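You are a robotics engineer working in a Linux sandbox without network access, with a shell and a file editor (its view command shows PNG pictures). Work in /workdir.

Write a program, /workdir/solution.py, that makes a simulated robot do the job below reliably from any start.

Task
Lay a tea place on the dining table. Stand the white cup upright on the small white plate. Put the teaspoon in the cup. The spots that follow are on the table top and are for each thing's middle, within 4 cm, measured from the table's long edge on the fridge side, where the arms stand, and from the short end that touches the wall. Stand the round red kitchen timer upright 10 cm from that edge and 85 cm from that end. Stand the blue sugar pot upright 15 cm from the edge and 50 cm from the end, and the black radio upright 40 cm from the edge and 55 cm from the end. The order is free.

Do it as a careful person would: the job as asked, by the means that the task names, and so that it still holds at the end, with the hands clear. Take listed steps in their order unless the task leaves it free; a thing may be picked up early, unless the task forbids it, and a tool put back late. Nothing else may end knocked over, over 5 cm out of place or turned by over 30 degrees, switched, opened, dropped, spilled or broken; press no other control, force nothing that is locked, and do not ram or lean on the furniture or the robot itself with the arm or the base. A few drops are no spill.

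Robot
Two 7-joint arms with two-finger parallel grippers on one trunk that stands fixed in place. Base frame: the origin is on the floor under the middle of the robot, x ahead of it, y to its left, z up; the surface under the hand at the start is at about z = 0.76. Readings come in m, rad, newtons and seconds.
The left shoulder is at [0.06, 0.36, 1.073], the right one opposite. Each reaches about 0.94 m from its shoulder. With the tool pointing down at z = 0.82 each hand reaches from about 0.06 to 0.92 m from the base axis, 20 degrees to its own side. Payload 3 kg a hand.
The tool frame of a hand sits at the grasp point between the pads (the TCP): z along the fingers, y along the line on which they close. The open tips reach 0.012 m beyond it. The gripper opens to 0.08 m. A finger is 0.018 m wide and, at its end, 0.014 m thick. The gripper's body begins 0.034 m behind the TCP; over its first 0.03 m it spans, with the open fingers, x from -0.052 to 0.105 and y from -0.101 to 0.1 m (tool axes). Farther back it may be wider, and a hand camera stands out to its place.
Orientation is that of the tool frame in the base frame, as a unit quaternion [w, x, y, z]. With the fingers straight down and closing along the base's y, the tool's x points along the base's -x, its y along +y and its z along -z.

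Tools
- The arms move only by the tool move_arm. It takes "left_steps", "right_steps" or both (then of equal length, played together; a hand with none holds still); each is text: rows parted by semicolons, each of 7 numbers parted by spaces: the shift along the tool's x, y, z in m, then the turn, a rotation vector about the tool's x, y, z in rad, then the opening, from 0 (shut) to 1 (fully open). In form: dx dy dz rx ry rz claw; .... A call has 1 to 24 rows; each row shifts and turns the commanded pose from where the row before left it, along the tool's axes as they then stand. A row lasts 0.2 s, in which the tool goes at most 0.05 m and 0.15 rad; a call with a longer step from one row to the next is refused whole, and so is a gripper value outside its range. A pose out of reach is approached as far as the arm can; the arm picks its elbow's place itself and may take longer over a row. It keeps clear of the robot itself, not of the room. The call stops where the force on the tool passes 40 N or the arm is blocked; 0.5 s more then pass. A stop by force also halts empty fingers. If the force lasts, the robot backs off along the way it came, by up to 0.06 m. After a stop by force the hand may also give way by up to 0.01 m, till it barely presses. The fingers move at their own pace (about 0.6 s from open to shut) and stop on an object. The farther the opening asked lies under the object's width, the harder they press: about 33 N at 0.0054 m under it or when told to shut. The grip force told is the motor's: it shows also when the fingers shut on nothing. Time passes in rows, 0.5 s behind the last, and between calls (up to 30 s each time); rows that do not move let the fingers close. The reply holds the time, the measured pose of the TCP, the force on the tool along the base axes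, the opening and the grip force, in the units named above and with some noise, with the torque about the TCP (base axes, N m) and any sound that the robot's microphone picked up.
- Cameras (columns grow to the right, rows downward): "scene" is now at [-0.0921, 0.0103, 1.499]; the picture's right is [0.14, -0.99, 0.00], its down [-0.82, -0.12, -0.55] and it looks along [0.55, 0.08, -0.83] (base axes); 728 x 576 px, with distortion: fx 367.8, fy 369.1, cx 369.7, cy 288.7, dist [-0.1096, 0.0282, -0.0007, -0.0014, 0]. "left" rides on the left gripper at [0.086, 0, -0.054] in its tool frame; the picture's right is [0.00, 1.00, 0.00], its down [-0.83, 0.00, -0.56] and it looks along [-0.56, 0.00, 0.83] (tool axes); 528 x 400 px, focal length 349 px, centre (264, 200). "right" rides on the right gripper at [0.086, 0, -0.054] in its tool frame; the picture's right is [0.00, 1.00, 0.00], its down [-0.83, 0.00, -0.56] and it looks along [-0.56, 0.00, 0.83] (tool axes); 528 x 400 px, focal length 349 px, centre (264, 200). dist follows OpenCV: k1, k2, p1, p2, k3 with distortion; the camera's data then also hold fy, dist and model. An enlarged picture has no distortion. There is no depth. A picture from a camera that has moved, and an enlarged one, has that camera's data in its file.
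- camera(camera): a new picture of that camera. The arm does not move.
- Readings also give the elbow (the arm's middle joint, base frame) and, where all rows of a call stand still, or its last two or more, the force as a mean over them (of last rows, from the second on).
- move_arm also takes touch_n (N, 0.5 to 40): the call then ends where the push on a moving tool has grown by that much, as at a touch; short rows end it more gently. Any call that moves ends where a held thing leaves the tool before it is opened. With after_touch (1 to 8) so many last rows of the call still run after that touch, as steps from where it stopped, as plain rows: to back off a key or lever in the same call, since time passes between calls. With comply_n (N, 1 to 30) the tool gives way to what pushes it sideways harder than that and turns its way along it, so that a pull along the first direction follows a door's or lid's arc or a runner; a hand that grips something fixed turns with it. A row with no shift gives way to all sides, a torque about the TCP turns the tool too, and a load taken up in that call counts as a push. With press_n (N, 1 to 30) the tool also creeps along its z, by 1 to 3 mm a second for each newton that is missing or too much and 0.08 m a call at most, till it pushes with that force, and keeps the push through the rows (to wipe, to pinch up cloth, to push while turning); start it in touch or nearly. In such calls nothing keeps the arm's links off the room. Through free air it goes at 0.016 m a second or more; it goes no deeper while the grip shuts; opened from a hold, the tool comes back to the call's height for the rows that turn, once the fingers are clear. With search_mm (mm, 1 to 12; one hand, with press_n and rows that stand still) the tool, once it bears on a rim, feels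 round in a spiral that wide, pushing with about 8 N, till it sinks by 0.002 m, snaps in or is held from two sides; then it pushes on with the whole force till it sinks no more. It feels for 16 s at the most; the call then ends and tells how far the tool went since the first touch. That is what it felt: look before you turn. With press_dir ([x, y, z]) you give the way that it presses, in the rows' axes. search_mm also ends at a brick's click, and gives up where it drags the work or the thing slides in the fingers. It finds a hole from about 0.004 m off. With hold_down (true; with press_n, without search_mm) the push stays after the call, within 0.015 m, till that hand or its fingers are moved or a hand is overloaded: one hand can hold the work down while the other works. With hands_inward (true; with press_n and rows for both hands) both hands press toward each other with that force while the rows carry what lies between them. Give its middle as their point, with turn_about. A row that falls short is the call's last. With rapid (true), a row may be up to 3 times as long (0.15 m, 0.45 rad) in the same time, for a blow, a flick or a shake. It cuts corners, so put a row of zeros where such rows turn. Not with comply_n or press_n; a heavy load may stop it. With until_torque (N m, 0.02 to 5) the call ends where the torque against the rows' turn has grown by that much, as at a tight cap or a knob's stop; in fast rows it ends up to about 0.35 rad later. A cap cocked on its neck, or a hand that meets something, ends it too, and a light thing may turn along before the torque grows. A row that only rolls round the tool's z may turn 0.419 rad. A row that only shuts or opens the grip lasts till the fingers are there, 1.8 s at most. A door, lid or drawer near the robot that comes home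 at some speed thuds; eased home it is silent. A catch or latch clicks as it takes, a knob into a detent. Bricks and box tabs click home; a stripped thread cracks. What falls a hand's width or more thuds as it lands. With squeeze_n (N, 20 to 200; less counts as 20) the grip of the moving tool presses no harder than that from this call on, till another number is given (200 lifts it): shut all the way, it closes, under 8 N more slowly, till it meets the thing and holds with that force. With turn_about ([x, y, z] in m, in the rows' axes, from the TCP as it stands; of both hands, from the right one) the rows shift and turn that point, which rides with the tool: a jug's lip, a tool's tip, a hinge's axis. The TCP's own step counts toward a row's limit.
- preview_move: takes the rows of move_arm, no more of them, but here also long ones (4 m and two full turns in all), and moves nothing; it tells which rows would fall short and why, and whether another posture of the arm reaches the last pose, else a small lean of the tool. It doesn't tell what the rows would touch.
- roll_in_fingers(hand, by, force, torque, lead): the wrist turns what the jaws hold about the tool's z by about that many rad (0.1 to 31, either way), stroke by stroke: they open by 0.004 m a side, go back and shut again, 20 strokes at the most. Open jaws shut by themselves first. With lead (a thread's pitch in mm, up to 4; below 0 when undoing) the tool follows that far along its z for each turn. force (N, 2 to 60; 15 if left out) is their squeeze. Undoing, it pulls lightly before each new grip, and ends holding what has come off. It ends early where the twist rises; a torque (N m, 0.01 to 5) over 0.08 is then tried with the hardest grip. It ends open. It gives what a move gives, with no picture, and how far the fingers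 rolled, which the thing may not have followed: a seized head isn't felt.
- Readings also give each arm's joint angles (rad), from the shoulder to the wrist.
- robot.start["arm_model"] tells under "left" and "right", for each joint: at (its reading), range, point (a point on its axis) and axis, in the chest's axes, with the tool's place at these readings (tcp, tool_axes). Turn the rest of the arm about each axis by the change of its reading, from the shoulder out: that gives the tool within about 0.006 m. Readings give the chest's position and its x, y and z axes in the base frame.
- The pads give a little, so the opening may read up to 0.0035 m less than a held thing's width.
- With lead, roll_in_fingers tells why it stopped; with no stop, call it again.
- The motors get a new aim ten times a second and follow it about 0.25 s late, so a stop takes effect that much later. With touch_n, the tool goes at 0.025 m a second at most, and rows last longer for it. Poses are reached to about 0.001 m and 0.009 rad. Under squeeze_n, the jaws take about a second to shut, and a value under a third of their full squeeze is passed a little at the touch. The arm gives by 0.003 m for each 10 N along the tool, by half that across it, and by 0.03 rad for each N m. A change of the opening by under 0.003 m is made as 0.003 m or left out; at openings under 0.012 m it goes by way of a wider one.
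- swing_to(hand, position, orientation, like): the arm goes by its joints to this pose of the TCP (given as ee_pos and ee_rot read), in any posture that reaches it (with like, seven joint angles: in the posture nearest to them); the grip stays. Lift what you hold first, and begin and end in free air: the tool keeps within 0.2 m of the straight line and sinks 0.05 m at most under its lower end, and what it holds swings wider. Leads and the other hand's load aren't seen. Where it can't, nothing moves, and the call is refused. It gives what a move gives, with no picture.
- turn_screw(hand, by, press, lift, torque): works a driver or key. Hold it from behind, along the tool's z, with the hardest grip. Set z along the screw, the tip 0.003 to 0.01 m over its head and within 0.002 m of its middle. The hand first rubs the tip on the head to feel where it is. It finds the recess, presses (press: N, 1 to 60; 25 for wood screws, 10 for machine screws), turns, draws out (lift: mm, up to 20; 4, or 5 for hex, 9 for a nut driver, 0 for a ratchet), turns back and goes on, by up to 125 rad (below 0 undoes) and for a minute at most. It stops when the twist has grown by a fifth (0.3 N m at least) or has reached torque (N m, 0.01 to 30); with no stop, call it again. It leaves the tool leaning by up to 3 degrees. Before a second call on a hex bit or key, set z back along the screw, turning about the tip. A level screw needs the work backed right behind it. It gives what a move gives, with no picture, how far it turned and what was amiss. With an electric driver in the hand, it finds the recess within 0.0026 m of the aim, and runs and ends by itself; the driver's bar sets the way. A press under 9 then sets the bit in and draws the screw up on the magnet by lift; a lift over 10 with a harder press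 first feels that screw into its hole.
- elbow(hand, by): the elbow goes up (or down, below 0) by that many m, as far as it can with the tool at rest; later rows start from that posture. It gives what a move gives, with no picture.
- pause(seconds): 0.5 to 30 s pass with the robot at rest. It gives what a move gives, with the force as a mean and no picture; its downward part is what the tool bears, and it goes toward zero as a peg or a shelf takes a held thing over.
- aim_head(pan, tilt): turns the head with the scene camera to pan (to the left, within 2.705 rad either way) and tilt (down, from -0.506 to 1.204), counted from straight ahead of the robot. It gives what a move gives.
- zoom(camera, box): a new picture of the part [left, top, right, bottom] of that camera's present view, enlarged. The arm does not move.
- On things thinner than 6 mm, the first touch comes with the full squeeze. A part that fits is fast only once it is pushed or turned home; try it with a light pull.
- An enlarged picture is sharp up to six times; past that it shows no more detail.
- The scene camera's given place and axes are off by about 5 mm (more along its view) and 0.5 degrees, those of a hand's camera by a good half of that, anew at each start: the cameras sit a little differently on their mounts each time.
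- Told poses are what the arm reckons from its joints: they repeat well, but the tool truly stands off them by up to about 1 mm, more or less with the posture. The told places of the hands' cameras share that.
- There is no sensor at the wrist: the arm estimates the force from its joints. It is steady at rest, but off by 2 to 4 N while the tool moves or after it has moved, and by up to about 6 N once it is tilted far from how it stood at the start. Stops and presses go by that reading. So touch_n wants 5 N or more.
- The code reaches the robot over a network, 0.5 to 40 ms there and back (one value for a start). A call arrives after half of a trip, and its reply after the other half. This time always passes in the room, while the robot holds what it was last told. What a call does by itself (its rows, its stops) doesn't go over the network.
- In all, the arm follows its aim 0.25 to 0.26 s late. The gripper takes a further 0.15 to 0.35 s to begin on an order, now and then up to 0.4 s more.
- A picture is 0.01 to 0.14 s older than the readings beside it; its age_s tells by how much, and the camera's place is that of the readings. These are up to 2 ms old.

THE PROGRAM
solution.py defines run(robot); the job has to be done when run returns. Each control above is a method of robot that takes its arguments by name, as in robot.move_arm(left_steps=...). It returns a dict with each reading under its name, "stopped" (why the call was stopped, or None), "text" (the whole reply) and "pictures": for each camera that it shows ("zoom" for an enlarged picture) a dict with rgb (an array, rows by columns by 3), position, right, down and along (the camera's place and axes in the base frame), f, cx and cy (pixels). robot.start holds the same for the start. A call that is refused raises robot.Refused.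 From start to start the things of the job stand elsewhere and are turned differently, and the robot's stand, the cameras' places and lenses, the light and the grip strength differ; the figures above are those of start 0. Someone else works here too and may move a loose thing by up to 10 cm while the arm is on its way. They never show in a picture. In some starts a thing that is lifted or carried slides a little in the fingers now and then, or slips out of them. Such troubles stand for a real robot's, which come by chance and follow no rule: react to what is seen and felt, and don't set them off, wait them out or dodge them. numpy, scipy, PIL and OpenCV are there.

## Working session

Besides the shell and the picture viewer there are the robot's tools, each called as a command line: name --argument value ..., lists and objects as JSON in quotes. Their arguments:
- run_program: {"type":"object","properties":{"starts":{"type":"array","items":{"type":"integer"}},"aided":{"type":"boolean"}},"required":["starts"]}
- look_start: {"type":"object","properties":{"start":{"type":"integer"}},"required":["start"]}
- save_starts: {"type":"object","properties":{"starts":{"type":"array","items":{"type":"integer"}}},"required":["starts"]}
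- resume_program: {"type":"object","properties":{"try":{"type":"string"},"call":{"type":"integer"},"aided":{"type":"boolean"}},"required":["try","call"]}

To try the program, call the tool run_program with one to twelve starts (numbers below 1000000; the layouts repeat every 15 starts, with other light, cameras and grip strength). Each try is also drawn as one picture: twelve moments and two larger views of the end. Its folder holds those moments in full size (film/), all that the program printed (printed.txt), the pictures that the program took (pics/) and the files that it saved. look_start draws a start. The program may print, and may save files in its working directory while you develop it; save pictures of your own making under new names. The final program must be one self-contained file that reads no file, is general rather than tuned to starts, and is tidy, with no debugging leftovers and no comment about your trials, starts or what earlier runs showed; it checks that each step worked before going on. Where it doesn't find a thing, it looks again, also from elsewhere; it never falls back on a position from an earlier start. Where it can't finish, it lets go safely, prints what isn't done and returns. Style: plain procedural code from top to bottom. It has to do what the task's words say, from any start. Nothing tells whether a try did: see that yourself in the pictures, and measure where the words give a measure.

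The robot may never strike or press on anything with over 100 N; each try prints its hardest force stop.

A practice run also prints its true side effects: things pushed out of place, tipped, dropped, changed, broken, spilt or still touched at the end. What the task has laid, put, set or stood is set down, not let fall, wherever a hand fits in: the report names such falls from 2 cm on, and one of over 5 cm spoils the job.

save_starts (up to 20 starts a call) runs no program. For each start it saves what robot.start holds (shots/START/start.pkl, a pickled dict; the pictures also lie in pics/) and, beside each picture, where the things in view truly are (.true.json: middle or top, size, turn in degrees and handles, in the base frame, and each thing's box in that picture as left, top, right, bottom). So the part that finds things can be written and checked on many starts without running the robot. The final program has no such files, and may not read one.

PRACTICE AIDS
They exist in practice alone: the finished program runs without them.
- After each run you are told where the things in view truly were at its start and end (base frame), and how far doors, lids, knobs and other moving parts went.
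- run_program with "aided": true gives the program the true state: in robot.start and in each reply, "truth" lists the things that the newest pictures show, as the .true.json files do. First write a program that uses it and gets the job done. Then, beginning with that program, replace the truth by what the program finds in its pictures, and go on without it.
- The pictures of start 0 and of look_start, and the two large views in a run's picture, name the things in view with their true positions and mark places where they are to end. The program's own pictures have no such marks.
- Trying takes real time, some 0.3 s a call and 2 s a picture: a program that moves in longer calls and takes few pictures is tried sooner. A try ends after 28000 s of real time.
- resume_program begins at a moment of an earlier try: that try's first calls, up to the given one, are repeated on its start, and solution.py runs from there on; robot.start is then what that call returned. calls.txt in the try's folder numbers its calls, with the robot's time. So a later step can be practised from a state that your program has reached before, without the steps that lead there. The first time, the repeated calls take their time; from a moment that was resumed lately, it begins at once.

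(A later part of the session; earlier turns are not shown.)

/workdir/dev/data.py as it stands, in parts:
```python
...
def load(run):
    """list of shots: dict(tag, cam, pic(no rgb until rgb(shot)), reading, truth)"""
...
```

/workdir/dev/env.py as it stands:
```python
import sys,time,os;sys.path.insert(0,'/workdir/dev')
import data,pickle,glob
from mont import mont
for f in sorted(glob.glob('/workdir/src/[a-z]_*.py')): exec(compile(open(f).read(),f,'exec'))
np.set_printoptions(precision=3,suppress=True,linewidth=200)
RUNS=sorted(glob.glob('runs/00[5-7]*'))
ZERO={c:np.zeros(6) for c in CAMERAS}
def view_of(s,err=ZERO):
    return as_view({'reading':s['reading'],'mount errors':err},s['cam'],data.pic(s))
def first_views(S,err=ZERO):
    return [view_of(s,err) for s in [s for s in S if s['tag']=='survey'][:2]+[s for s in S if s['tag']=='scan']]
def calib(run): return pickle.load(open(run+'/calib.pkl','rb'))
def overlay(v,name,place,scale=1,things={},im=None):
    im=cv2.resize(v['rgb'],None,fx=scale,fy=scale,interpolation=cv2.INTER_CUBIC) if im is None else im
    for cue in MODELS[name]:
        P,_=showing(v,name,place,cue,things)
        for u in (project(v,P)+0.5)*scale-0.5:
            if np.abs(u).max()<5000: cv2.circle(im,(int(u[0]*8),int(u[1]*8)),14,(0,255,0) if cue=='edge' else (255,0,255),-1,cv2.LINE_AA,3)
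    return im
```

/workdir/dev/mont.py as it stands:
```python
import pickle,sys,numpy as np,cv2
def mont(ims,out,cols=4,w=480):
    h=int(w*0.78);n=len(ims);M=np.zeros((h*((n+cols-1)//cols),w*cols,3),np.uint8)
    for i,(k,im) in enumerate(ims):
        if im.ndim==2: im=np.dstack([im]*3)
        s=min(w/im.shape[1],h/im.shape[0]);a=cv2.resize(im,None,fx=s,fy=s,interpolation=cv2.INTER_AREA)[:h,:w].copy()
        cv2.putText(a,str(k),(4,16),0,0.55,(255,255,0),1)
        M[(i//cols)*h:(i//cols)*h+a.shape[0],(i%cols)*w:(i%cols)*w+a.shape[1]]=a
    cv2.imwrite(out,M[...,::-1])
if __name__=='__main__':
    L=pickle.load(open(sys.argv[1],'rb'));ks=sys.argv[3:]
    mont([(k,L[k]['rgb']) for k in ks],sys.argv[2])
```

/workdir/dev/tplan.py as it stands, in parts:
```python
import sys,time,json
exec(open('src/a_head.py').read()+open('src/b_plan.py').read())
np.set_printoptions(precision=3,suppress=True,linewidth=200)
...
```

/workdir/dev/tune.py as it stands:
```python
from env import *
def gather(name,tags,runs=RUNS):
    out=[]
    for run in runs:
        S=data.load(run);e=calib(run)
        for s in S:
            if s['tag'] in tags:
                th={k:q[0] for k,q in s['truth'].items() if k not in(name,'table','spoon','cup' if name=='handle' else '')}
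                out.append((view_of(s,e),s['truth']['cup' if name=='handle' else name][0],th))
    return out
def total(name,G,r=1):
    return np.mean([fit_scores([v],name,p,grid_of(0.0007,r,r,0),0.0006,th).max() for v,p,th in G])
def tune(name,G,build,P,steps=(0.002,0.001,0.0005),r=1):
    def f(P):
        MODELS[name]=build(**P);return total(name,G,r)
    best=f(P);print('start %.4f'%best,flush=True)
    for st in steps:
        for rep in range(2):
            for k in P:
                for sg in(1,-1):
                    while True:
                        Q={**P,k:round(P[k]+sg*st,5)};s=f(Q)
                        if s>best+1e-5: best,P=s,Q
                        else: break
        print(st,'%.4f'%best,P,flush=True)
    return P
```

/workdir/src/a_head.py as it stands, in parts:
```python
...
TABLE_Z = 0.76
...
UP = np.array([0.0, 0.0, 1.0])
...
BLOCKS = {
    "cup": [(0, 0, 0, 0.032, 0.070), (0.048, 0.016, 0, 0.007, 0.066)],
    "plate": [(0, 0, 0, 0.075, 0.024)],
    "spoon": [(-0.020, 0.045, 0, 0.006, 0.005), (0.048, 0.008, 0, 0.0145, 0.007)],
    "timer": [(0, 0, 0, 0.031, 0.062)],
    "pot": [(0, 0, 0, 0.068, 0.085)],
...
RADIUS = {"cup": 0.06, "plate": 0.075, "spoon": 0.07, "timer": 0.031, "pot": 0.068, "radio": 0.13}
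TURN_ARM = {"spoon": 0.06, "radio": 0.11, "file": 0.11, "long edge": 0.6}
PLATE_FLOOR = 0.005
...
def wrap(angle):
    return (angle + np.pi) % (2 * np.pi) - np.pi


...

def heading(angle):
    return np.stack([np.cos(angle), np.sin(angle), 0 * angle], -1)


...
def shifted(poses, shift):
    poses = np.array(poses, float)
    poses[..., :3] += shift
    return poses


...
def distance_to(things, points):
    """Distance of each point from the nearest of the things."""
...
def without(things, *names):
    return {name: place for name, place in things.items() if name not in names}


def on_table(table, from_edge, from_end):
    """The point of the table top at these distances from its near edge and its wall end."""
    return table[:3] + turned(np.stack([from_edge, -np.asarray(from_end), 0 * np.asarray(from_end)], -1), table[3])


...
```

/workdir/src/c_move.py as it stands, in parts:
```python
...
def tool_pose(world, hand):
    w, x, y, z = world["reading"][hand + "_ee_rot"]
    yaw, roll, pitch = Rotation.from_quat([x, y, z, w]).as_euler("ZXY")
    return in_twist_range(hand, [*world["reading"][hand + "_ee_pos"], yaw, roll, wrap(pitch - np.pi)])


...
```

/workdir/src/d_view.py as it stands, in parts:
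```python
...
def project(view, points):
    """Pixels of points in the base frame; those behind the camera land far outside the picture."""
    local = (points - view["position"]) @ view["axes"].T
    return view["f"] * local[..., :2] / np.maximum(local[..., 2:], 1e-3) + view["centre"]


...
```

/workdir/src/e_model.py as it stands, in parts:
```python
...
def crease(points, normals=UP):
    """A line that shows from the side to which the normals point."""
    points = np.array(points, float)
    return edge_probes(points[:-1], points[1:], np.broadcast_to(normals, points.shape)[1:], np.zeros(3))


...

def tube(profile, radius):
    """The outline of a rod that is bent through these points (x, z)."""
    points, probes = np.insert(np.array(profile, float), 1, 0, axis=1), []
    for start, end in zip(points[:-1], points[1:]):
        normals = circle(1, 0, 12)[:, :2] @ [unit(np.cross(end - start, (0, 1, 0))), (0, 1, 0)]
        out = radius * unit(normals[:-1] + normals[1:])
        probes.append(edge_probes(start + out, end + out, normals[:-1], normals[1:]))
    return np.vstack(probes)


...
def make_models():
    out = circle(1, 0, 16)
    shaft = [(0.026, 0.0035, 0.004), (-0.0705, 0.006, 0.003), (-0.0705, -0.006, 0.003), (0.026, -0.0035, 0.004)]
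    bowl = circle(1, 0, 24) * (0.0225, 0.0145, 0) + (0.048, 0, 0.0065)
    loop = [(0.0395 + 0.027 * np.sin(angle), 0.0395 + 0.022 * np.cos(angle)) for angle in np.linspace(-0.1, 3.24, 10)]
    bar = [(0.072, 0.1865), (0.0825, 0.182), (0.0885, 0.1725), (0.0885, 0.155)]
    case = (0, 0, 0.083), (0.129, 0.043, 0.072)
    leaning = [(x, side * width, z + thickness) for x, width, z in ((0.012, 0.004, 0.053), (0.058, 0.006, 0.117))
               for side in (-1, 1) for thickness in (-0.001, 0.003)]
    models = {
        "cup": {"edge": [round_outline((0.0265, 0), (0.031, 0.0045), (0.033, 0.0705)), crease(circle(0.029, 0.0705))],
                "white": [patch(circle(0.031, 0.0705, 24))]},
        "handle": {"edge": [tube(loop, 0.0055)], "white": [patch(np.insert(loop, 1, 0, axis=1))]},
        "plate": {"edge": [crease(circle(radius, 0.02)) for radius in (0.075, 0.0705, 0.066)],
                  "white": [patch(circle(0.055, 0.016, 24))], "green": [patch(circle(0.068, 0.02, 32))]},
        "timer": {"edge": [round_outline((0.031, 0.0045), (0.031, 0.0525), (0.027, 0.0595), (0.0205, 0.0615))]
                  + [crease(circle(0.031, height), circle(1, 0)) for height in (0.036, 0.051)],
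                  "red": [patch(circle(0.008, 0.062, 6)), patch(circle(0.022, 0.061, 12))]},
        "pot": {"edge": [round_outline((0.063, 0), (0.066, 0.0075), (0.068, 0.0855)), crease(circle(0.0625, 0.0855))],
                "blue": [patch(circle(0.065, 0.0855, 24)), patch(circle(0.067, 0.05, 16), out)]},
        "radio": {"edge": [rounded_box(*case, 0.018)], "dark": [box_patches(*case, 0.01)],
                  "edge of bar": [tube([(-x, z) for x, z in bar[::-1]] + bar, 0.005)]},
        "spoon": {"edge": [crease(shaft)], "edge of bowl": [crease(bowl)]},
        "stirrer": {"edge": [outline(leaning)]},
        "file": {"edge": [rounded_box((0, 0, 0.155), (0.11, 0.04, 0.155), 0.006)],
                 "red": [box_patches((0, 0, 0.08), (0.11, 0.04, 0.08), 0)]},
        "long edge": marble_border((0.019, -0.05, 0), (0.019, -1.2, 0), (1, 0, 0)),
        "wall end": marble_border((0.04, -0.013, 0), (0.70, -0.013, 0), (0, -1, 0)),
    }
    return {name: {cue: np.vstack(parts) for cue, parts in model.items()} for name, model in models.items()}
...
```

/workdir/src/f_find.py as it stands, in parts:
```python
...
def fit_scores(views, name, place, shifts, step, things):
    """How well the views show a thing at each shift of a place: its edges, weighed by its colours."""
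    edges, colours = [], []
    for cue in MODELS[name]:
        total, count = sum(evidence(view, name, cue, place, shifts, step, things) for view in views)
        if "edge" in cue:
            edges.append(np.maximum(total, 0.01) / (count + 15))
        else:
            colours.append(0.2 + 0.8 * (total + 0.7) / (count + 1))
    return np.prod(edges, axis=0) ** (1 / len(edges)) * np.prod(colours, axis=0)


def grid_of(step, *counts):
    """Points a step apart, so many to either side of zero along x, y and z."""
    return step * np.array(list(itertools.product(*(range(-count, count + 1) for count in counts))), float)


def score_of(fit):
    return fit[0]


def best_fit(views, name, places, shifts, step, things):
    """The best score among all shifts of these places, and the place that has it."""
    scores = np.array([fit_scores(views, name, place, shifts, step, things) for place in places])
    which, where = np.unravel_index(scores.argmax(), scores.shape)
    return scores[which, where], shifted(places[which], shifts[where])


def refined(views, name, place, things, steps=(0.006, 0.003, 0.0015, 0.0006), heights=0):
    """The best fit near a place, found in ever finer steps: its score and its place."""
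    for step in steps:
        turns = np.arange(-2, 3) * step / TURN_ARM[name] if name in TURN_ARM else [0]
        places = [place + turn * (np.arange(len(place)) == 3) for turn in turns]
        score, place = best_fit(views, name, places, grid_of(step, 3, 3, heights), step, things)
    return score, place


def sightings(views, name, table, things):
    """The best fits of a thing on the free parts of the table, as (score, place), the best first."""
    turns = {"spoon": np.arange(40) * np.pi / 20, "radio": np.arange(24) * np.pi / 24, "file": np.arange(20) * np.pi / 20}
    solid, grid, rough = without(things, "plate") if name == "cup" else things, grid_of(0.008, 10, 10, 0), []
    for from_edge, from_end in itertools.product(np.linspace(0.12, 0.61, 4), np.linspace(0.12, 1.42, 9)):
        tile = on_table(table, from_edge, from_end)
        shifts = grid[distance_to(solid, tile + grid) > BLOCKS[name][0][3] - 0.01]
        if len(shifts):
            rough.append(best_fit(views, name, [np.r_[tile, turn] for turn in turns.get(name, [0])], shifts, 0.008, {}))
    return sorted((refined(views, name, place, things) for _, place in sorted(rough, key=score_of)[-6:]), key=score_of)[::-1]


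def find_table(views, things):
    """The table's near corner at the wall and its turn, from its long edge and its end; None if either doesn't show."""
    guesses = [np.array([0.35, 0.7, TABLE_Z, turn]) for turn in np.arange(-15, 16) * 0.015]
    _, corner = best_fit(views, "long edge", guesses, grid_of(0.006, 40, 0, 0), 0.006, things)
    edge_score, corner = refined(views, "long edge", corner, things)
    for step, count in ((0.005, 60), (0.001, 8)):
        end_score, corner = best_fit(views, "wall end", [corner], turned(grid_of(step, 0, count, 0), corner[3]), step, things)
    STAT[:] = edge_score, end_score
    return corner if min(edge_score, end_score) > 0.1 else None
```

View /workdir/pics/a.png

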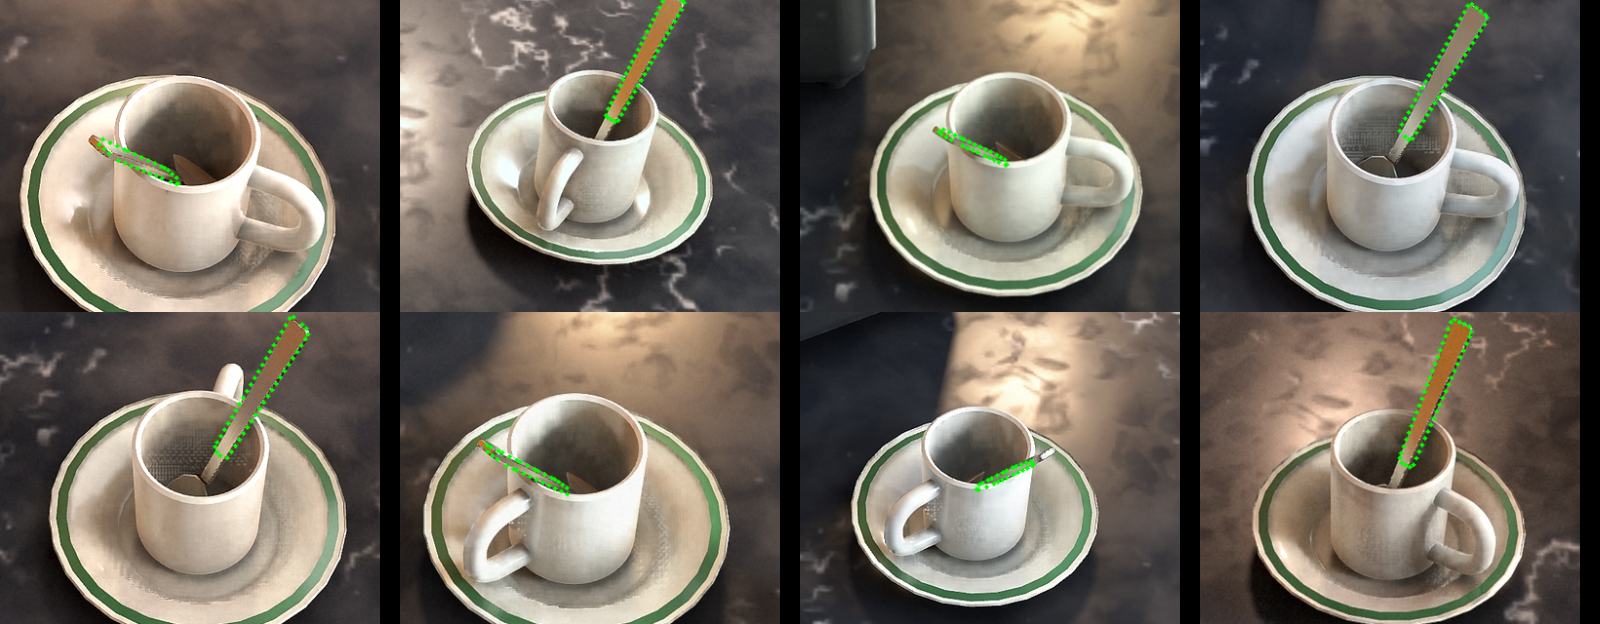

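```bash
cd /workdir && python - <<'E'
s=open('src/f_find.py').read()
s=s.replace("edges.append(np.maximum(total, 0.01) / (count + 15))","edges.append(np.maximum(total + 1.5, 0.01) / (count + 15))")
a=s.index('def sightings');b=s.index('def find_table')
s=s[:a]+'''def rough_fit(views, name, middle, reach, things):
    """The best fit, in any turn, on the free table round a point."""
    count, symmetry = TURNS.get(name, (1, 1))
    grid = grid_of(0.008, *[round(reach / 0.008)] * 2, 0)
    room = distance_to(without(things, "plate") if name == "cup" else things, middle[:3] + grid)
    shifts = grid[room >= min(BLOCKS[name][0][3] - 0.01, room.max())]
    places = [np.r_[middle[:3], turn] for turn in np.arange(count) * 2 * np.pi / (count * symmetry)]
    return best_fit(views, name, places, shifts, 0.008, {})


def turn_fit(views, name, cup, things):
    """The best fit of what stands out from a cup, at any turn about it."""
    places = [np.r_[cup[:3], turn] for turn in np.arange(90) * np.pi / 45]
    return best_fit(views, name, places, grid_of(0.0015, 1, 1, 1), 0.002, without(things, "cup"))


def fine_fit(views, name, starts, things):
    """The best fit that is reached from these places; a cup gets its height from the plate, its turn from its handle."""
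    score, place = max((refined(views, name, start, things) for start in starts), key=score_of)
    if name == "cup":
        place[2] = TABLE_Z + PLATE_FLOOR * ("plate" in things and apart(place, things["plate"]) < 0.04)
        score, place = refined(views, name, place, things, (0.003, 0.0015, 0.0006))
        place[3] = turn_fit(views, "handle", place, things)[1][3]
    return score, place


def fit_nearby(views, name, things):
    """The best fit of a thing at or near its known place."""
    known, others = things[name], without(things, name, "stirrer")
    score, place = fine_fit(views, name, [known, rough_fit(views, name, known, 0.11, others)[1]], others)
    symmetry = TURNS.get(name, (1, 1))[1]
    place[3] = known[3] + (name in TURNS or name == "cup") * wrap(symmetry * (place[3] - known[3])) / symmetry
    return score, place


def fit_anywhere(views, name, table, things):
    """The best fit of a thing anywhere on the table."""
    tiles = itertools.product(np.linspace(0.12, 0.61, 4), np.linspace(0.12, 1.42, 9))
    rough = sorted((rough_fit(views, name, on_table(table, *tile), 0.08, things) for tile in tiles), key=score_of)
    return fine_fit(views, name, [place for _, place in rough[-6:]], things)


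'''+s[b:]
s=s.replace("    STAT[:] = edge_score, end_score\n","").replace("min(edge_score, end_score) > 0.1 ","min(edge_score, end_score) > 0.15 ")
open('src/f_find.py','w').write(s)
s=open('src/a_head.py').read()
s=s.replace('TURN_ARM =','TURNS = {"spoon": (40, 1), "radio": (24, 2), "file": (20, 2)}\nTURN_ARM =')
s=s.replace('''def heading(''','''def apart(first, second):
    return np.linalg.norm(np.subtract(first[:2], second[:2]))


def heading(''')
open('src/a_head.py','w').write(s)
E
cat > dev/tnear.py <<'E'
from env import *
res={};rng=np.random.default_rng(0)
def add(k,*v): res.setdefault(k,[]).append(v)
for run in RUNS:
    S=data.load(run);e=calib(run);sv=[s for s in S if s['tag']=='survey']
    if sys.argv[1]=='survey':
      for k in range(0,min(len(sv),12),2):
        T=sv[k+1]['truth'];V=[view_of(s,e) for s in sv[k:k+2]];th={m:q[0] for m,q in T.items() if m!='table'}
        if T['spoon'][1]['foot_top_z'][1]>0.85: th.pop('spoon')
        for n in th:
            sc,p=fit_nearby(V,n,th);add(n,sc,apart(p,th[n])*1000,abs(np.degrees(p[3]-th[n][3])),run[5:],sv[k]['call'])
    else:
      for s in S:
        tag=s['tag'].split()
        if tag[0] not in('hover','near','at'): continue
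        n=tag[1];V=[view_of(s,e)];th={m:q[0] for m,q in s['truth'].items() if m!='table'};p0=th[n]
        if n!='spoon': th.pop('spoon')
        pose=tool_pose(s,s['cam'])
        if apart(pose,p0)>0.1 or n not in s['fresh']: continue
        if tag[0]=='hover':
            sc,p=fit_nearby(V,n,th);add(s['tag'],sc,apart(p,th[n])*1000,abs(np.degrees(p[3]-th[n][3])),run[5:],s['call'])
        else:
            f=lambda p: refined(V,n,p,without(th,n),(0.001,0.0006))[0]
            add(s['tag'],f(p0),100*max(f(shifted(p0,rng.uniform(.02,.1)*heading(rng.uniform(0,6.3)))) for k in range(6)),0,run[5:],s['call'])
for k,r in sorted(res.items()):
    a=np.array([x[:3] for x in r],float);o=np.argsort(a[:,0]);b=np.argsort(-a[:,1]);c=np.argsort(-a[:,2])
    print('%-12s n=%d score'%(k,len(a)),a[o[:4],0].round(2),'med %.2f'%np.median(a[:,0]),r[o[0]][3:],'err',a[b[:4],1].round(0),'med %.1f'%np.median(a[:,1]),r[b[0]][3:],'yaw',a[c[:4],2].round(0),r[c[0]][3:])
E
export OMP_NUM_THREADS=1; time (python dev/tnear.py survey > /tmp/o0 2>&1 & python dev/tnear.py hand > /tmp/o1 2>&1; wait); cat /tmp/o0 /tmp/o1
```

```text
cup          n=108 score [0.34 0.38 0.38 0.39] med 0.46 ('007_start24', 110) err [5. 3. 3. 3.] med 1.5 ('006_start6', 5) yaw [180. 177. 176.  96.] ('007_start24', 6)
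file         n=108 score [0.5  0.51 0.51 0.51] med 0.53 ('007_start25', 134) err [5. 5. 4. 4.] med 1.9 ('007_start25', 78) yaw [1. 1. 0. 0.] ('006_start3', 76)
plate        n=108 score [0.38 0.39 0.39 0.39] med 0.54 ('007_start24', 76) err [2. 2. 2. 2.] med 0.9 ('006_start6', 115) yaw [0. 0. 0. 0.] ('005_start1', 5)
pot          n=108 score [0.23 0.24 0.24 0.24] med 0.38 ('007_start24', 76) err [3. 3. 3. 3.] med 1.1 ('006_start4', 48) yaw [0. 0. 0. 0.] ('005_start1', 5)
radio        n=108 score [0.27 0.27 0.27 0.28] med 0.39 ('007_start23', 53) err [12. 12. 11. 11.] med 2.1 ('007_start23', 146) yaw [6. 4. 4. 4.] ('007_start23', 76)
spoon        n=70 score [0.11 0.11 0.15 0.21] med 0.48 ('006_start8', 70) err [53. 16. 14.  8.] med 1.6 ('007_start23', 99) yaw [163. 163. 160.  19.] ('007_start23', 7)
timer        n=108 score [0.38 0.4  0.41 0.41] med 0.48 ('007_start24', 134) err [2. 2. 2. 2.] med 0.9 ('006_start6', 115) yaw [0. 0. 0. 0.] ('005_start1', 5)
at cup       n=19 score [0.27 0.3  0.3  0.3 ] med 0.37 ('007_start26', 38) err [18. 16. 14. 14.] med 11.5 ('006_start4', 34) yaw [0. 0. 0. 0.] ('005_start1', 34)
at pot       n=16 score [0.13 0.15 0.17 0.21] med 0.36 ('006_start8', 101) err [19. 16. 13. 12.] med 8.0 ('006_start5', 109) yaw [0. 0. 0. 0.] ('005_start1', 110)
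at radio     n=18 score [0.2  0.21 0.23 0.23] med 0.27 ('006_start4', 124) err [28. 27. 26. 26.] med 19.1 ('007_start23', 154) yaw [0. 0. 0. 0.] ('005_start1', 132)
at spoon     n=19 score [0.18 0.18 0.18 0.2 ] med 0.33 ('006_start6', 123) err [21. 16. 16. 15.] med 13.7 ('007_start27', 87) yaw [0. 0. 0. 0.] ('005_start1', 87)
at timer     n=18 score [0.25 0.26 0.26 0.29] med 0.31 ('006_start6', 56) err [16. 15. 13. 12.] med 10.6 ('006_start3', 56) yaw [0. 0. 0. 0.] ('005_start1', 65)
hover cup    n=20 score [0.31 0.45 0.48 0.48] med 0.53 ('007_start29', 58) err [3. 3. 3. 3.] med 1.1 ('007_start29', 58) yaw [155.   2.   2.   1.] ('006_start5', 30)
hover pot    n=17 score [0.17 0.24 0.28 0.29] med 0.31 ('007_start29', 130) err [2. 2. 2. 2.] med 1.1 ('007_start28', 107) yaw [0. 0. 0. 0.] ('005_start1', 106)
hover radio  n=26 score [0.24 0.28 0.29 0.29] med 0.41 ('006_start5', 127) err [11.  8.  5.  5.] med 2.5 ('007_start25', 119) yaw [1. 1. 1. 0.] ('007_start18', 131)
hover spoon  n=14 score [0.43 0.44 0.44 0.44] med 0.45 ('007_start21', 104) err [3. 2. 2. 2.] med 1.5 ('006_start6', 143) yaw [1. 1. 1. 0.] ('005_start1', 83)
hover timer  n=19 score [0.36 0.38 0.38 0.4 ] med 0.44 ('007_start29', 34) err [2. 2. 2. 2.] med 1.1 ('006_start7', 52) yaw [0. 0. 0. 0.] ('005_start1', 52)
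near cup     n=19 score [0.21 0.44 0.45 0.47] med 0.50 ('007_start29', 60) err [11. 10. 10.  9.] med 6.9 ('006_start6', 32) yaw [0. 0. 0. 0.] ('005_start1', 32)
near pot     n=17 score [0.18 0.24 0.29 0.3 ] med 0.33 ('007_start29', 132) err [13. 12. 12. 11.] med 8.4 ('005_start1', 108) yaw [0. 0. 0. 0.] ('005_start1', 108)
near radio   n=26 score [0.23 0.24 0.26 0.27] med 0.31 ('006_start4', 122) err [29. 27. 27. 26.] med 17.6 ('007_start27', 132) yaw [0. 0. 0. 0.] ('005_start1', 130)
near spoon   n=20 score [0.12 0.3  0.35 0.36] med 0.40 ('005_start15', 95) err [17. 16. 15. 15.] med 12.9 ('007_start26', 86) yaw [0. 0. 0. 0.] ('005_start1', 85)
near timer   n=19 score [0.33 0.34 0.35 0.36] med 0.43 ('005_start17', 54) err [11.  8.  8.  6.] med 3.4 ('005_start1', 54) yaw [0. 0. 0. 0.] ('005_start1', 54)
real	2m57.718s
user	3m34.842s
sys	0m8.031s
```

```bash
cd /workdir && export OMP_NUM_THREADS=1; python - <<'E'
import sys;sys.path.insert(0,'dev')
from env import *
ims=[]
def crop(v,im,p,h): 
    u=project(v,p[:3]+0.06*UP).astype(int)*2;return im[max(u[1]-h,0):u[1]+h,max(u[0]-h,0):u[0]+h]
for run,call,n,h in [('007_start23',146,'radio',280),('007_start23',76,'radio',280),('007_start24',6,'cup',130)]:
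    run='runs/'+run;S=data.load(run);e=calib(run);i=[k for k,s in enumerate(S) if s['call']==call][0]
    V=[view_of(s,e) for s in S[i:i+2]];th={m:q[0] for m,q in S[i+1]['truth'].items() if m not in('table','spoon')}
    sc,p=fit_nearby(V,n,th);print(sc,p,th[n],refined(V,n,th[n],without(th,n),(0.001,0.0006)))
    v=min(V,key=lambda v:abs(project(v,p[:3])[0]-364));m='handle' if n=='cup' else n
    for q in (p,th[n]):
        im=cv2.resize(np.clip(255*(v['rgb']/255.)**0.6,0,255).astype(np.uint8),None,fx=2,fy=2)
        ims.append((n,crop(v,overlay(v,m,q,scale=2,im=im),p,h)))
mont(ims,'pics/a.png',3,600)
for run in RUNS:
    S=data.load(run);e=calib(run);o=[];V=first_views(S,e)
    for W,T in [(V[:2],S[8]['truth']),(V,S[8]['truth'])]+[([view_of(s,e)],s['truth']) for s in S if s['tag']=='hover cup'][-1:]:
        th={m:q[0] for m,q in T.items() if m not in('table','spoon')}
        sc,p=turn_fit(W,'handle',th['cup'],th);o.append('%.2f(%d)'%(sc,np.degrees(wrap(p[3]-th['cup'][3]))))
    print(run[5:],*o,end=' | ')
E
```

```text
0.27242208 [ 0.816 -0.036  0.76  -1.59 ] [ 0.805 -0.04   0.76  -1.658] (np.float32(0.2869174), array([ 0.801, -0.038,  0.76 , -1.634]))
0.27227235 [ 0.815 -0.039  0.76  -1.549] [ 0.805 -0.04   0.76  -1.658] (np.float32(0.280096), array([ 0.8  , -0.038,  0.76 , -1.634]))
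0.5260437 [ 0.494 -0.142  0.76  -3.281] [ 0.493 -0.141  0.76  -0.14 ] (np.float32(0.5292471), array([ 0.494, -0.142,  0.76 , -0.14 ]))
005_start1 0.40(4) 0.28(0) 0.37(0) | 005_start15 0.30(-1) 0.35(-1) 0.40(0) | 005_start17 0.35(3) 0.34(0) 0.39(3) | 006_start3 0.07(0) 0.38(0) 0.12(0) | 006_start4 0.42(2) 0.35(2) 0.11(138) | 006_start5 0.07(175) 0.27(0) 0.11(0) | 006_start6 0.37(-2) 0.36(-2) 0.40(-2) | 006_start7 0.35(-2) 0.44(1) 0.34(-2) | 006_start8 0.40(0) 0.30(0) 0.40(0) | 007_start18 0.08(0) 0.37(0) 0.37(0) | 007_start21 0.36(-2) 0.39(-2) 0.44(1) | 007_start23 0.42(0) 0.31(3) 0.39(0) | 007_start24 0.06(-180) 0.35(0) 0.18(0) | 007_start25 0.08(0) 0.33(0) 0.07(0) | 007_start26 0.42(0) 0.37(0) 0.41(0) | 007_start27 0.44(0) 0.40(0) 0.10(0) | 007_start28 0.07(3) 0.26(-1) 0.12(-1) | 007_start29 0.17(4) 0.21(0) 0.31(-4) | 
```

View /workdir/pics/a.png

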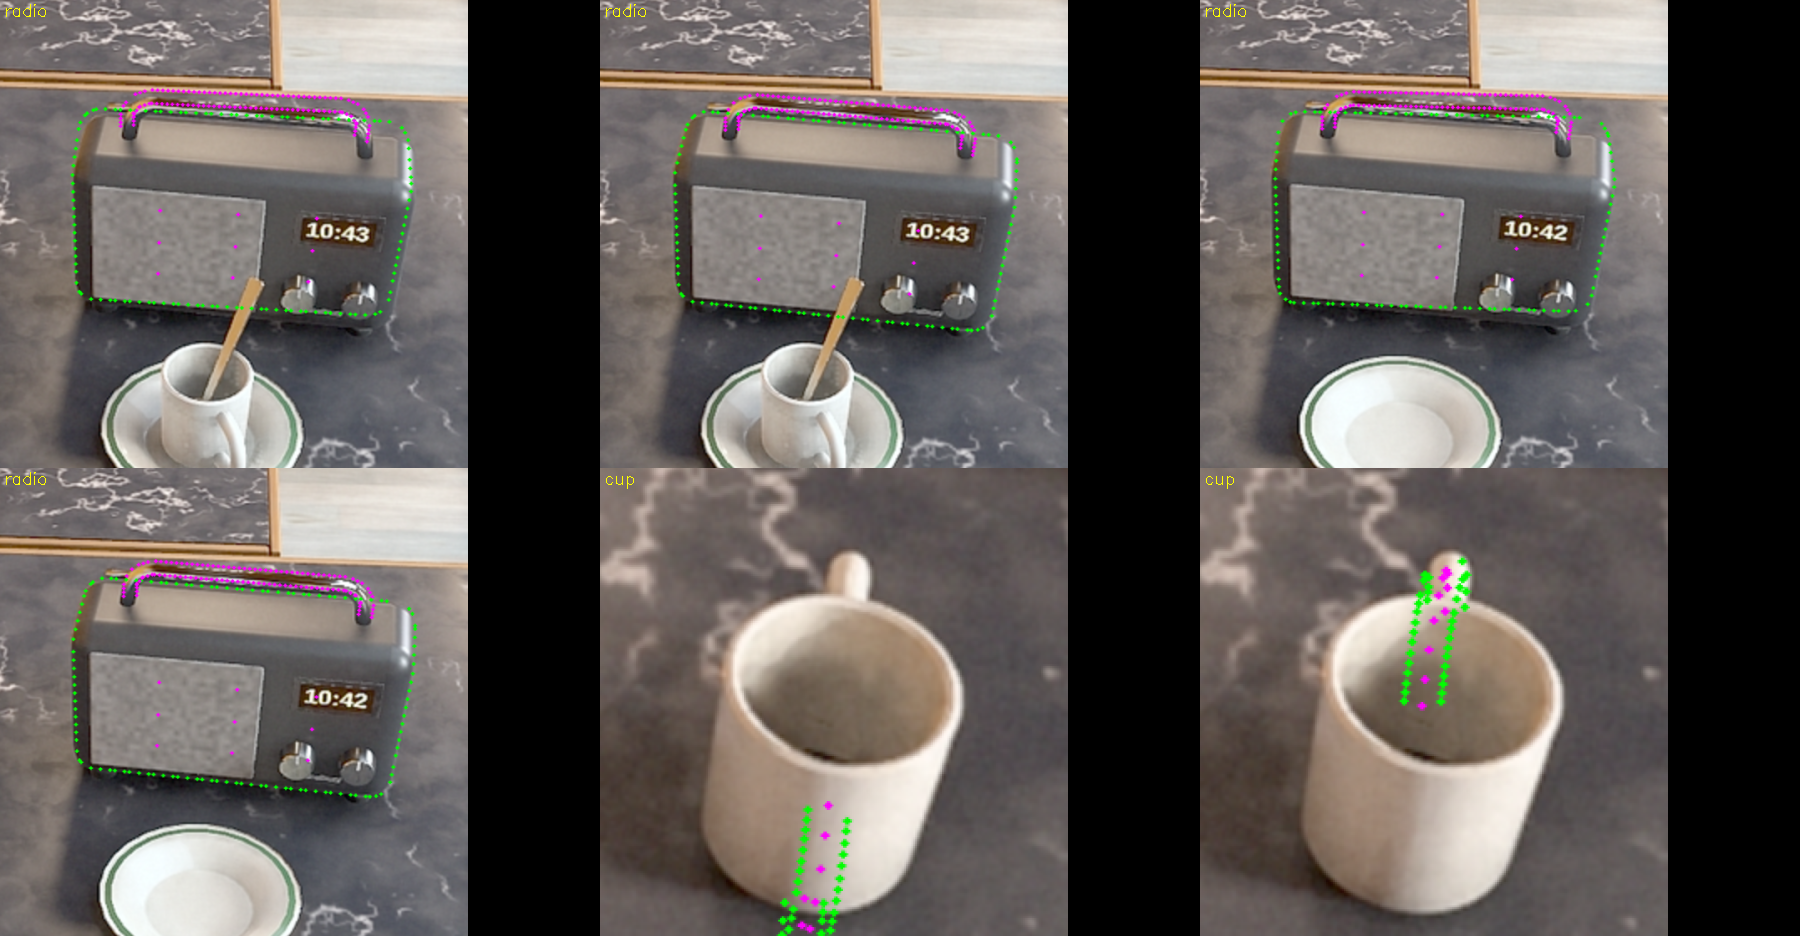

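```bash
cd /workdir && cat > /tmp/t1.py <<'E'
import sys;sys.path.insert(0,'/workdir/dev')
from tune import *
G=gather('radio',['close radio','hover radio'])
def build(x0,x1,y,z,r):
    return {'edge':tube([(x0,z),(x1,z)],r)+np.array([(0,y,0),(0,0,0),(0,0,0),(0,0,0)])}
best=None
for y in (.026,.03,.034):
  for z in (.158,.162):
    P=dict(x0=-.095,x1=.08,y=y,z=z,r=.003);MODELS['radio']=build(**P);s=total('radio',G)
    if best is None or s>best[0]: best=(s,P)
tune('radio',G,build,best[1],steps=(.004,.002,.001,.0005))
G=[g for g in gather('radio',['close radio','scan']) if (g[0]['position']-g[1][:3])@heading(g[1][3]+np.pi/2)<-0.15]
print(len(G))
def build(x0,x1,y,z0,z1):
    return {'edge':crease([(x0,y,z0),(x1,y,z0),(x1,y,z1),(x0,y,z1),(x0,y,z0)],(0,-1,0))}
tune('radio',G,build,dict(x0=-.115,x1=.025,y=-.045,z0=.02,z1=.135),steps=(.008,.004,.002,.001,.0005),r=2)
E
export OMP_NUM_THREADS=1; python /tmp/t1.py
```

```text
start 0.3676
0.004 0.3931 {'x0': -0.107, 'x1': 0.076, 'y': 0.03, 'z': 0.158, 'r': -0.001}
0.002 0.3946 {'x0': -0.105, 'x1': 0.076, 'y': 0.03, 'z': 0.158, 'r': 0.001}
0.001 0.4141 {'x0': -0.105, 'x1': 0.076, 'y': 0.03, 'z': 0.159, 'r': 0.002}
0.0005 0.4234 {'x0': -0.1045, 'x1': 0.0765, 'y': 0.0305, 'z': 0.159, 'r': 0.0025}
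35
start 0.2032
0.008 0.3248 {'x0': -0.115, 'x1': 0.017, 'y': -0.045, 'z0': 0.028, 'z1': 0.143}
0.004 0.3809 {'x0': -0.111, 'x1': 0.021, 'y': -0.045, 'z0': 0.028, 'z1': 0.139}
0.002 0.3811 {'x0': -0.111, 'x1': 0.021, 'y': -0.045, 'z0': 0.028, 'z1': 0.141}
0.001 0.3869 {'x0': -0.111, 'x1': 0.02, 'y': -0.045, 'z0': 0.029, 'z1': 0.14}
0.0005 0.3869 {'x0': -0.111, 'x1': 0.02, 'y': -0.045, 'z0': 0.029, 'z1': 0.14}
```

```bash
cd /workdir && python - <<'E'
s=open('src/e_model.py').read()
s=s.replace('''def tube(profile, radius):
    """The outline of a rod that is bent through these points (x, z)."""
    points, probes = np.insert(np.array(profile, float), 1, 0, axis=1), []''','''def tube(profile, radius, y=0):
    """The outline of a rod that is bent through these points (x, z)."""
    points, probes = np.insert(np.array(profile, float), 1, y, axis=1), []''')
s=s.replace('''"edge of bar": [tube([(-x, z) for x, z in bar[::-1]] + bar, 0.005)]},''','''"edge of fittings": [tube([(-x, z) for x, z in bar[::-1]] + bar, 0.005), crease(grille, (0, -1, 0)),
                                       tube([(-0.1045, 0.159), (0.0765, 0.159)], 0.0025, 0.0305)]},''')
s=s.replace('''    case = (0''','''    grille = [(x, -0.045, z) for x, z in ((-0.111, 0.029), (0.02, 0.029), (0.02, 0.14), (-0.111, 0.14), (-0.111, 0.029))]
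    case = (0''')
open('src/e_model.py','w').write(s)
s=open('src/f_find.py').read()
a=s.index('def rough_fit');b=s.index('def fit_anywhere')
s=s[:a]+'''def rough_fit(views, name, middle, reach, things):
    """The best fit, in any turn, on the free table round a place."""
    grid = grid_of(0.008, *[round(reach / 0.008)] * 2, 0)
    room = distance_to(without(things, "plate") if name == "cup" else things, middle[:3] + grid)
    shifts = grid[room >= min(BLOCKS[name][0][3] - 0.01, room.max())]
    return best_fit(views, name, all_turns(middle, 44 if name in TURN_ARM else 1), shifts, 0.008, {})


def turn_fit(views, name, cup, things):
    """The best fit of what stands out from a cup, at any turn about it."""
    return best_fit(views, name, all_turns(cup, 90), grid_of(0.0015, 1, 1, 1), 0.002, without(things, "cup"))


def best_of(views, name, fits, things):
    """The best of some fits; a cup then gets its height from the plate and its turn from its handle."""
    score, place = max(fits, key=score_of)
    if name == "cup":
        place[2] = TABLE_Z + PLATE_FLOOR * ("plate" in things and apart(place, things["plate"]) < 0.04)
        score, place = refined(views, name, place, things, FINE_STEPS)
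        handle_score, handle = turn_fit(views, "handle", place, things)
        if handle_score > GOOD_FIT["handle"]:
            place[3] = handle[3]
    return score, place


def fit_nearby(views, name, things):
    """The best fit of a thing at or near its known place."""
    known, others = things[name], without(things, name, "stirrer")
    rough = rough_fit(views, name, known, 0.11, others)[1]
    fits = [refined(views, name, known, others, FINE_STEPS), refined(views, name, rough, others)]
    return best_of(views, name, fits, others)


'''+s[b:]
s=s.replace('''    rough = sorted((rough_fit(views, name, on_table(table, *tile), 0.08, things) for tile in tiles), key=score_of)
    return fine_fit(views, name, [place for _, place in rough[-6:]], things)''','''    rough = sorted((rough_fit(views, name, np.r_[on_table(table, *tile), 0], 0.08, things) for tile in tiles), key=score_of)
    return best_of(views, name, [refined(views, name, place, things) for _, place in rough[-6:]], things)''')
s=s.replace('''def score_of''','''def all_turns(place, count):
    return [np.r_[place[:3], place[3] + turn] for turn in np.arange(count) * 2 * np.pi / count]


def score_of''')
s=s.replace("steps=(0.006, 0.003, 0.0015, 0.0006), heights=0","steps=(0.005, *FINE_STEPS), heights=0")
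open('src/f_find.py','w').write(s)
s=open('src/a_head.py').read()
s=s.replace('TURNS = {"spoon": (40, 1), "radio": (24, 2), "file": (20, 2)}\n','''FINE_STEPS = (0.0025, 0.0012, 0.0006)
GOOD_FIT = {"file": 0.34, "radio": 0.24, "pot": 0.16, "plate": 0.22, "cup": 0.27, "timer": 0.28, "spoon": 0.33,
            "handle": 0.15, "stirrer": 0.2}
''')
open('src/a_head.py','w').write(s)
s=open('dev/tnear.py').read()
s=s.replace("abs(np.degrees(p[3]-th[n][3]))","abs(np.degrees(wrap(p[3]-th[n][3])))").replace("        for n in th:\n","        for n in (sys.argv[2:] or th):\n            if n not in th: continue\n").replace("        n=tag[1];V","        if sys.argv[2:] and tag[1] not in sys.argv: continue\n        n=tag[1];V")
open('dev/tnear.py','w').write(s)
E
export OMP_NUM_THREADS=1; time (python dev/tnear.py survey radio cup > /tmp/o0 2>&1 & python dev/tnear.py hand radio cup > /tmp/o1 2>&1; wait); cat /tmp/o0 /tmp/o1
python - <<'E'
import sys;sys.path.insert(0,'dev')
from env import *
ims=[]
for run in ['runs/007_start23','runs/006_start4','runs/007_start25']:
    S=data.load(run);e=calib(run)
    s=[s for s in S if s['tag']=='close radio'][0];v=view_of(s,e)
    ims.append(('',overlay(v,'radio',s['truth']['radio'][0],im=np.clip(255*(v['rgb']/255.)**0.6,0,255).astype(np.uint8))))
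mont(ims,'pics/a.png',3,600)
E
```

```text
cup          n=108 score [0.34 0.38 0.38 0.38] med 0.46 ('007_start24', 110) err [5. 3. 3. 3.] med 1.4 ('006_start6', 5) yaw [96. 96. 96. 92.] ('007_start24', 110)
radio        n=108 score [0.31 0.31 0.31 0.31] med 0.42 ('007_start23', 76) err [5. 5. 5. 5.] med 1.6 ('007_start21', 54) yaw [180. 180. 180. 180.] ('007_start26', 54)
at cup       n=19 score [0.27 0.3  0.3  0.3 ] med 0.37 ('007_start26', 38) err [14. 13. 13. 13.] med 10.4 ('007_start29', 62) yaw [0. 0. 0. 0.] ('005_start1', 34)
at radio     n=18 score [0.19 0.2  0.22 0.24] med 0.27 ('006_start4', 124) err [27. 23. 23. 22.] med 18.5 ('007_start21', 133) yaw [0. 0. 0. 0.] ('005_start1', 132)
hover cup    n=20 score [0.31 0.46 0.48 0.48] med 0.53 ('007_start29', 58) err [3. 3. 3. 2.] med 1.0 ('006_start4', 30) yaw [0. 0. 0. 0.] ('005_start1', 30)
hover radio  n=26 score [0.17 0.21 0.25 0.28] med 0.40 ('007_start25', 119) err [11.  8.  5.  5.] med 2.7 ('006_start4', 120) yaw [180.   3.   3.   3.] ('007_start18', 131)
near cup     n=19 score [0.21 0.44 0.45 0.47] med 0.50 ('007_start29', 60) err [12. 10.  9.  9.] med 5.7 ('005_start15', 32) yaw [0. 0. 0. 0.] ('005_start1', 32)
near radio   n=26 score [0.22 0.23 0.24 0.27] med 0.31 ('006_start4', 122) err [29. 27. 27. 27.] med 20.1 ('006_start8', 132) yaw [0. 0. 0. 0.] ('005_start1', 130)
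real	2m11.013s
user	2m34.913s
sys	0m9.004s
```

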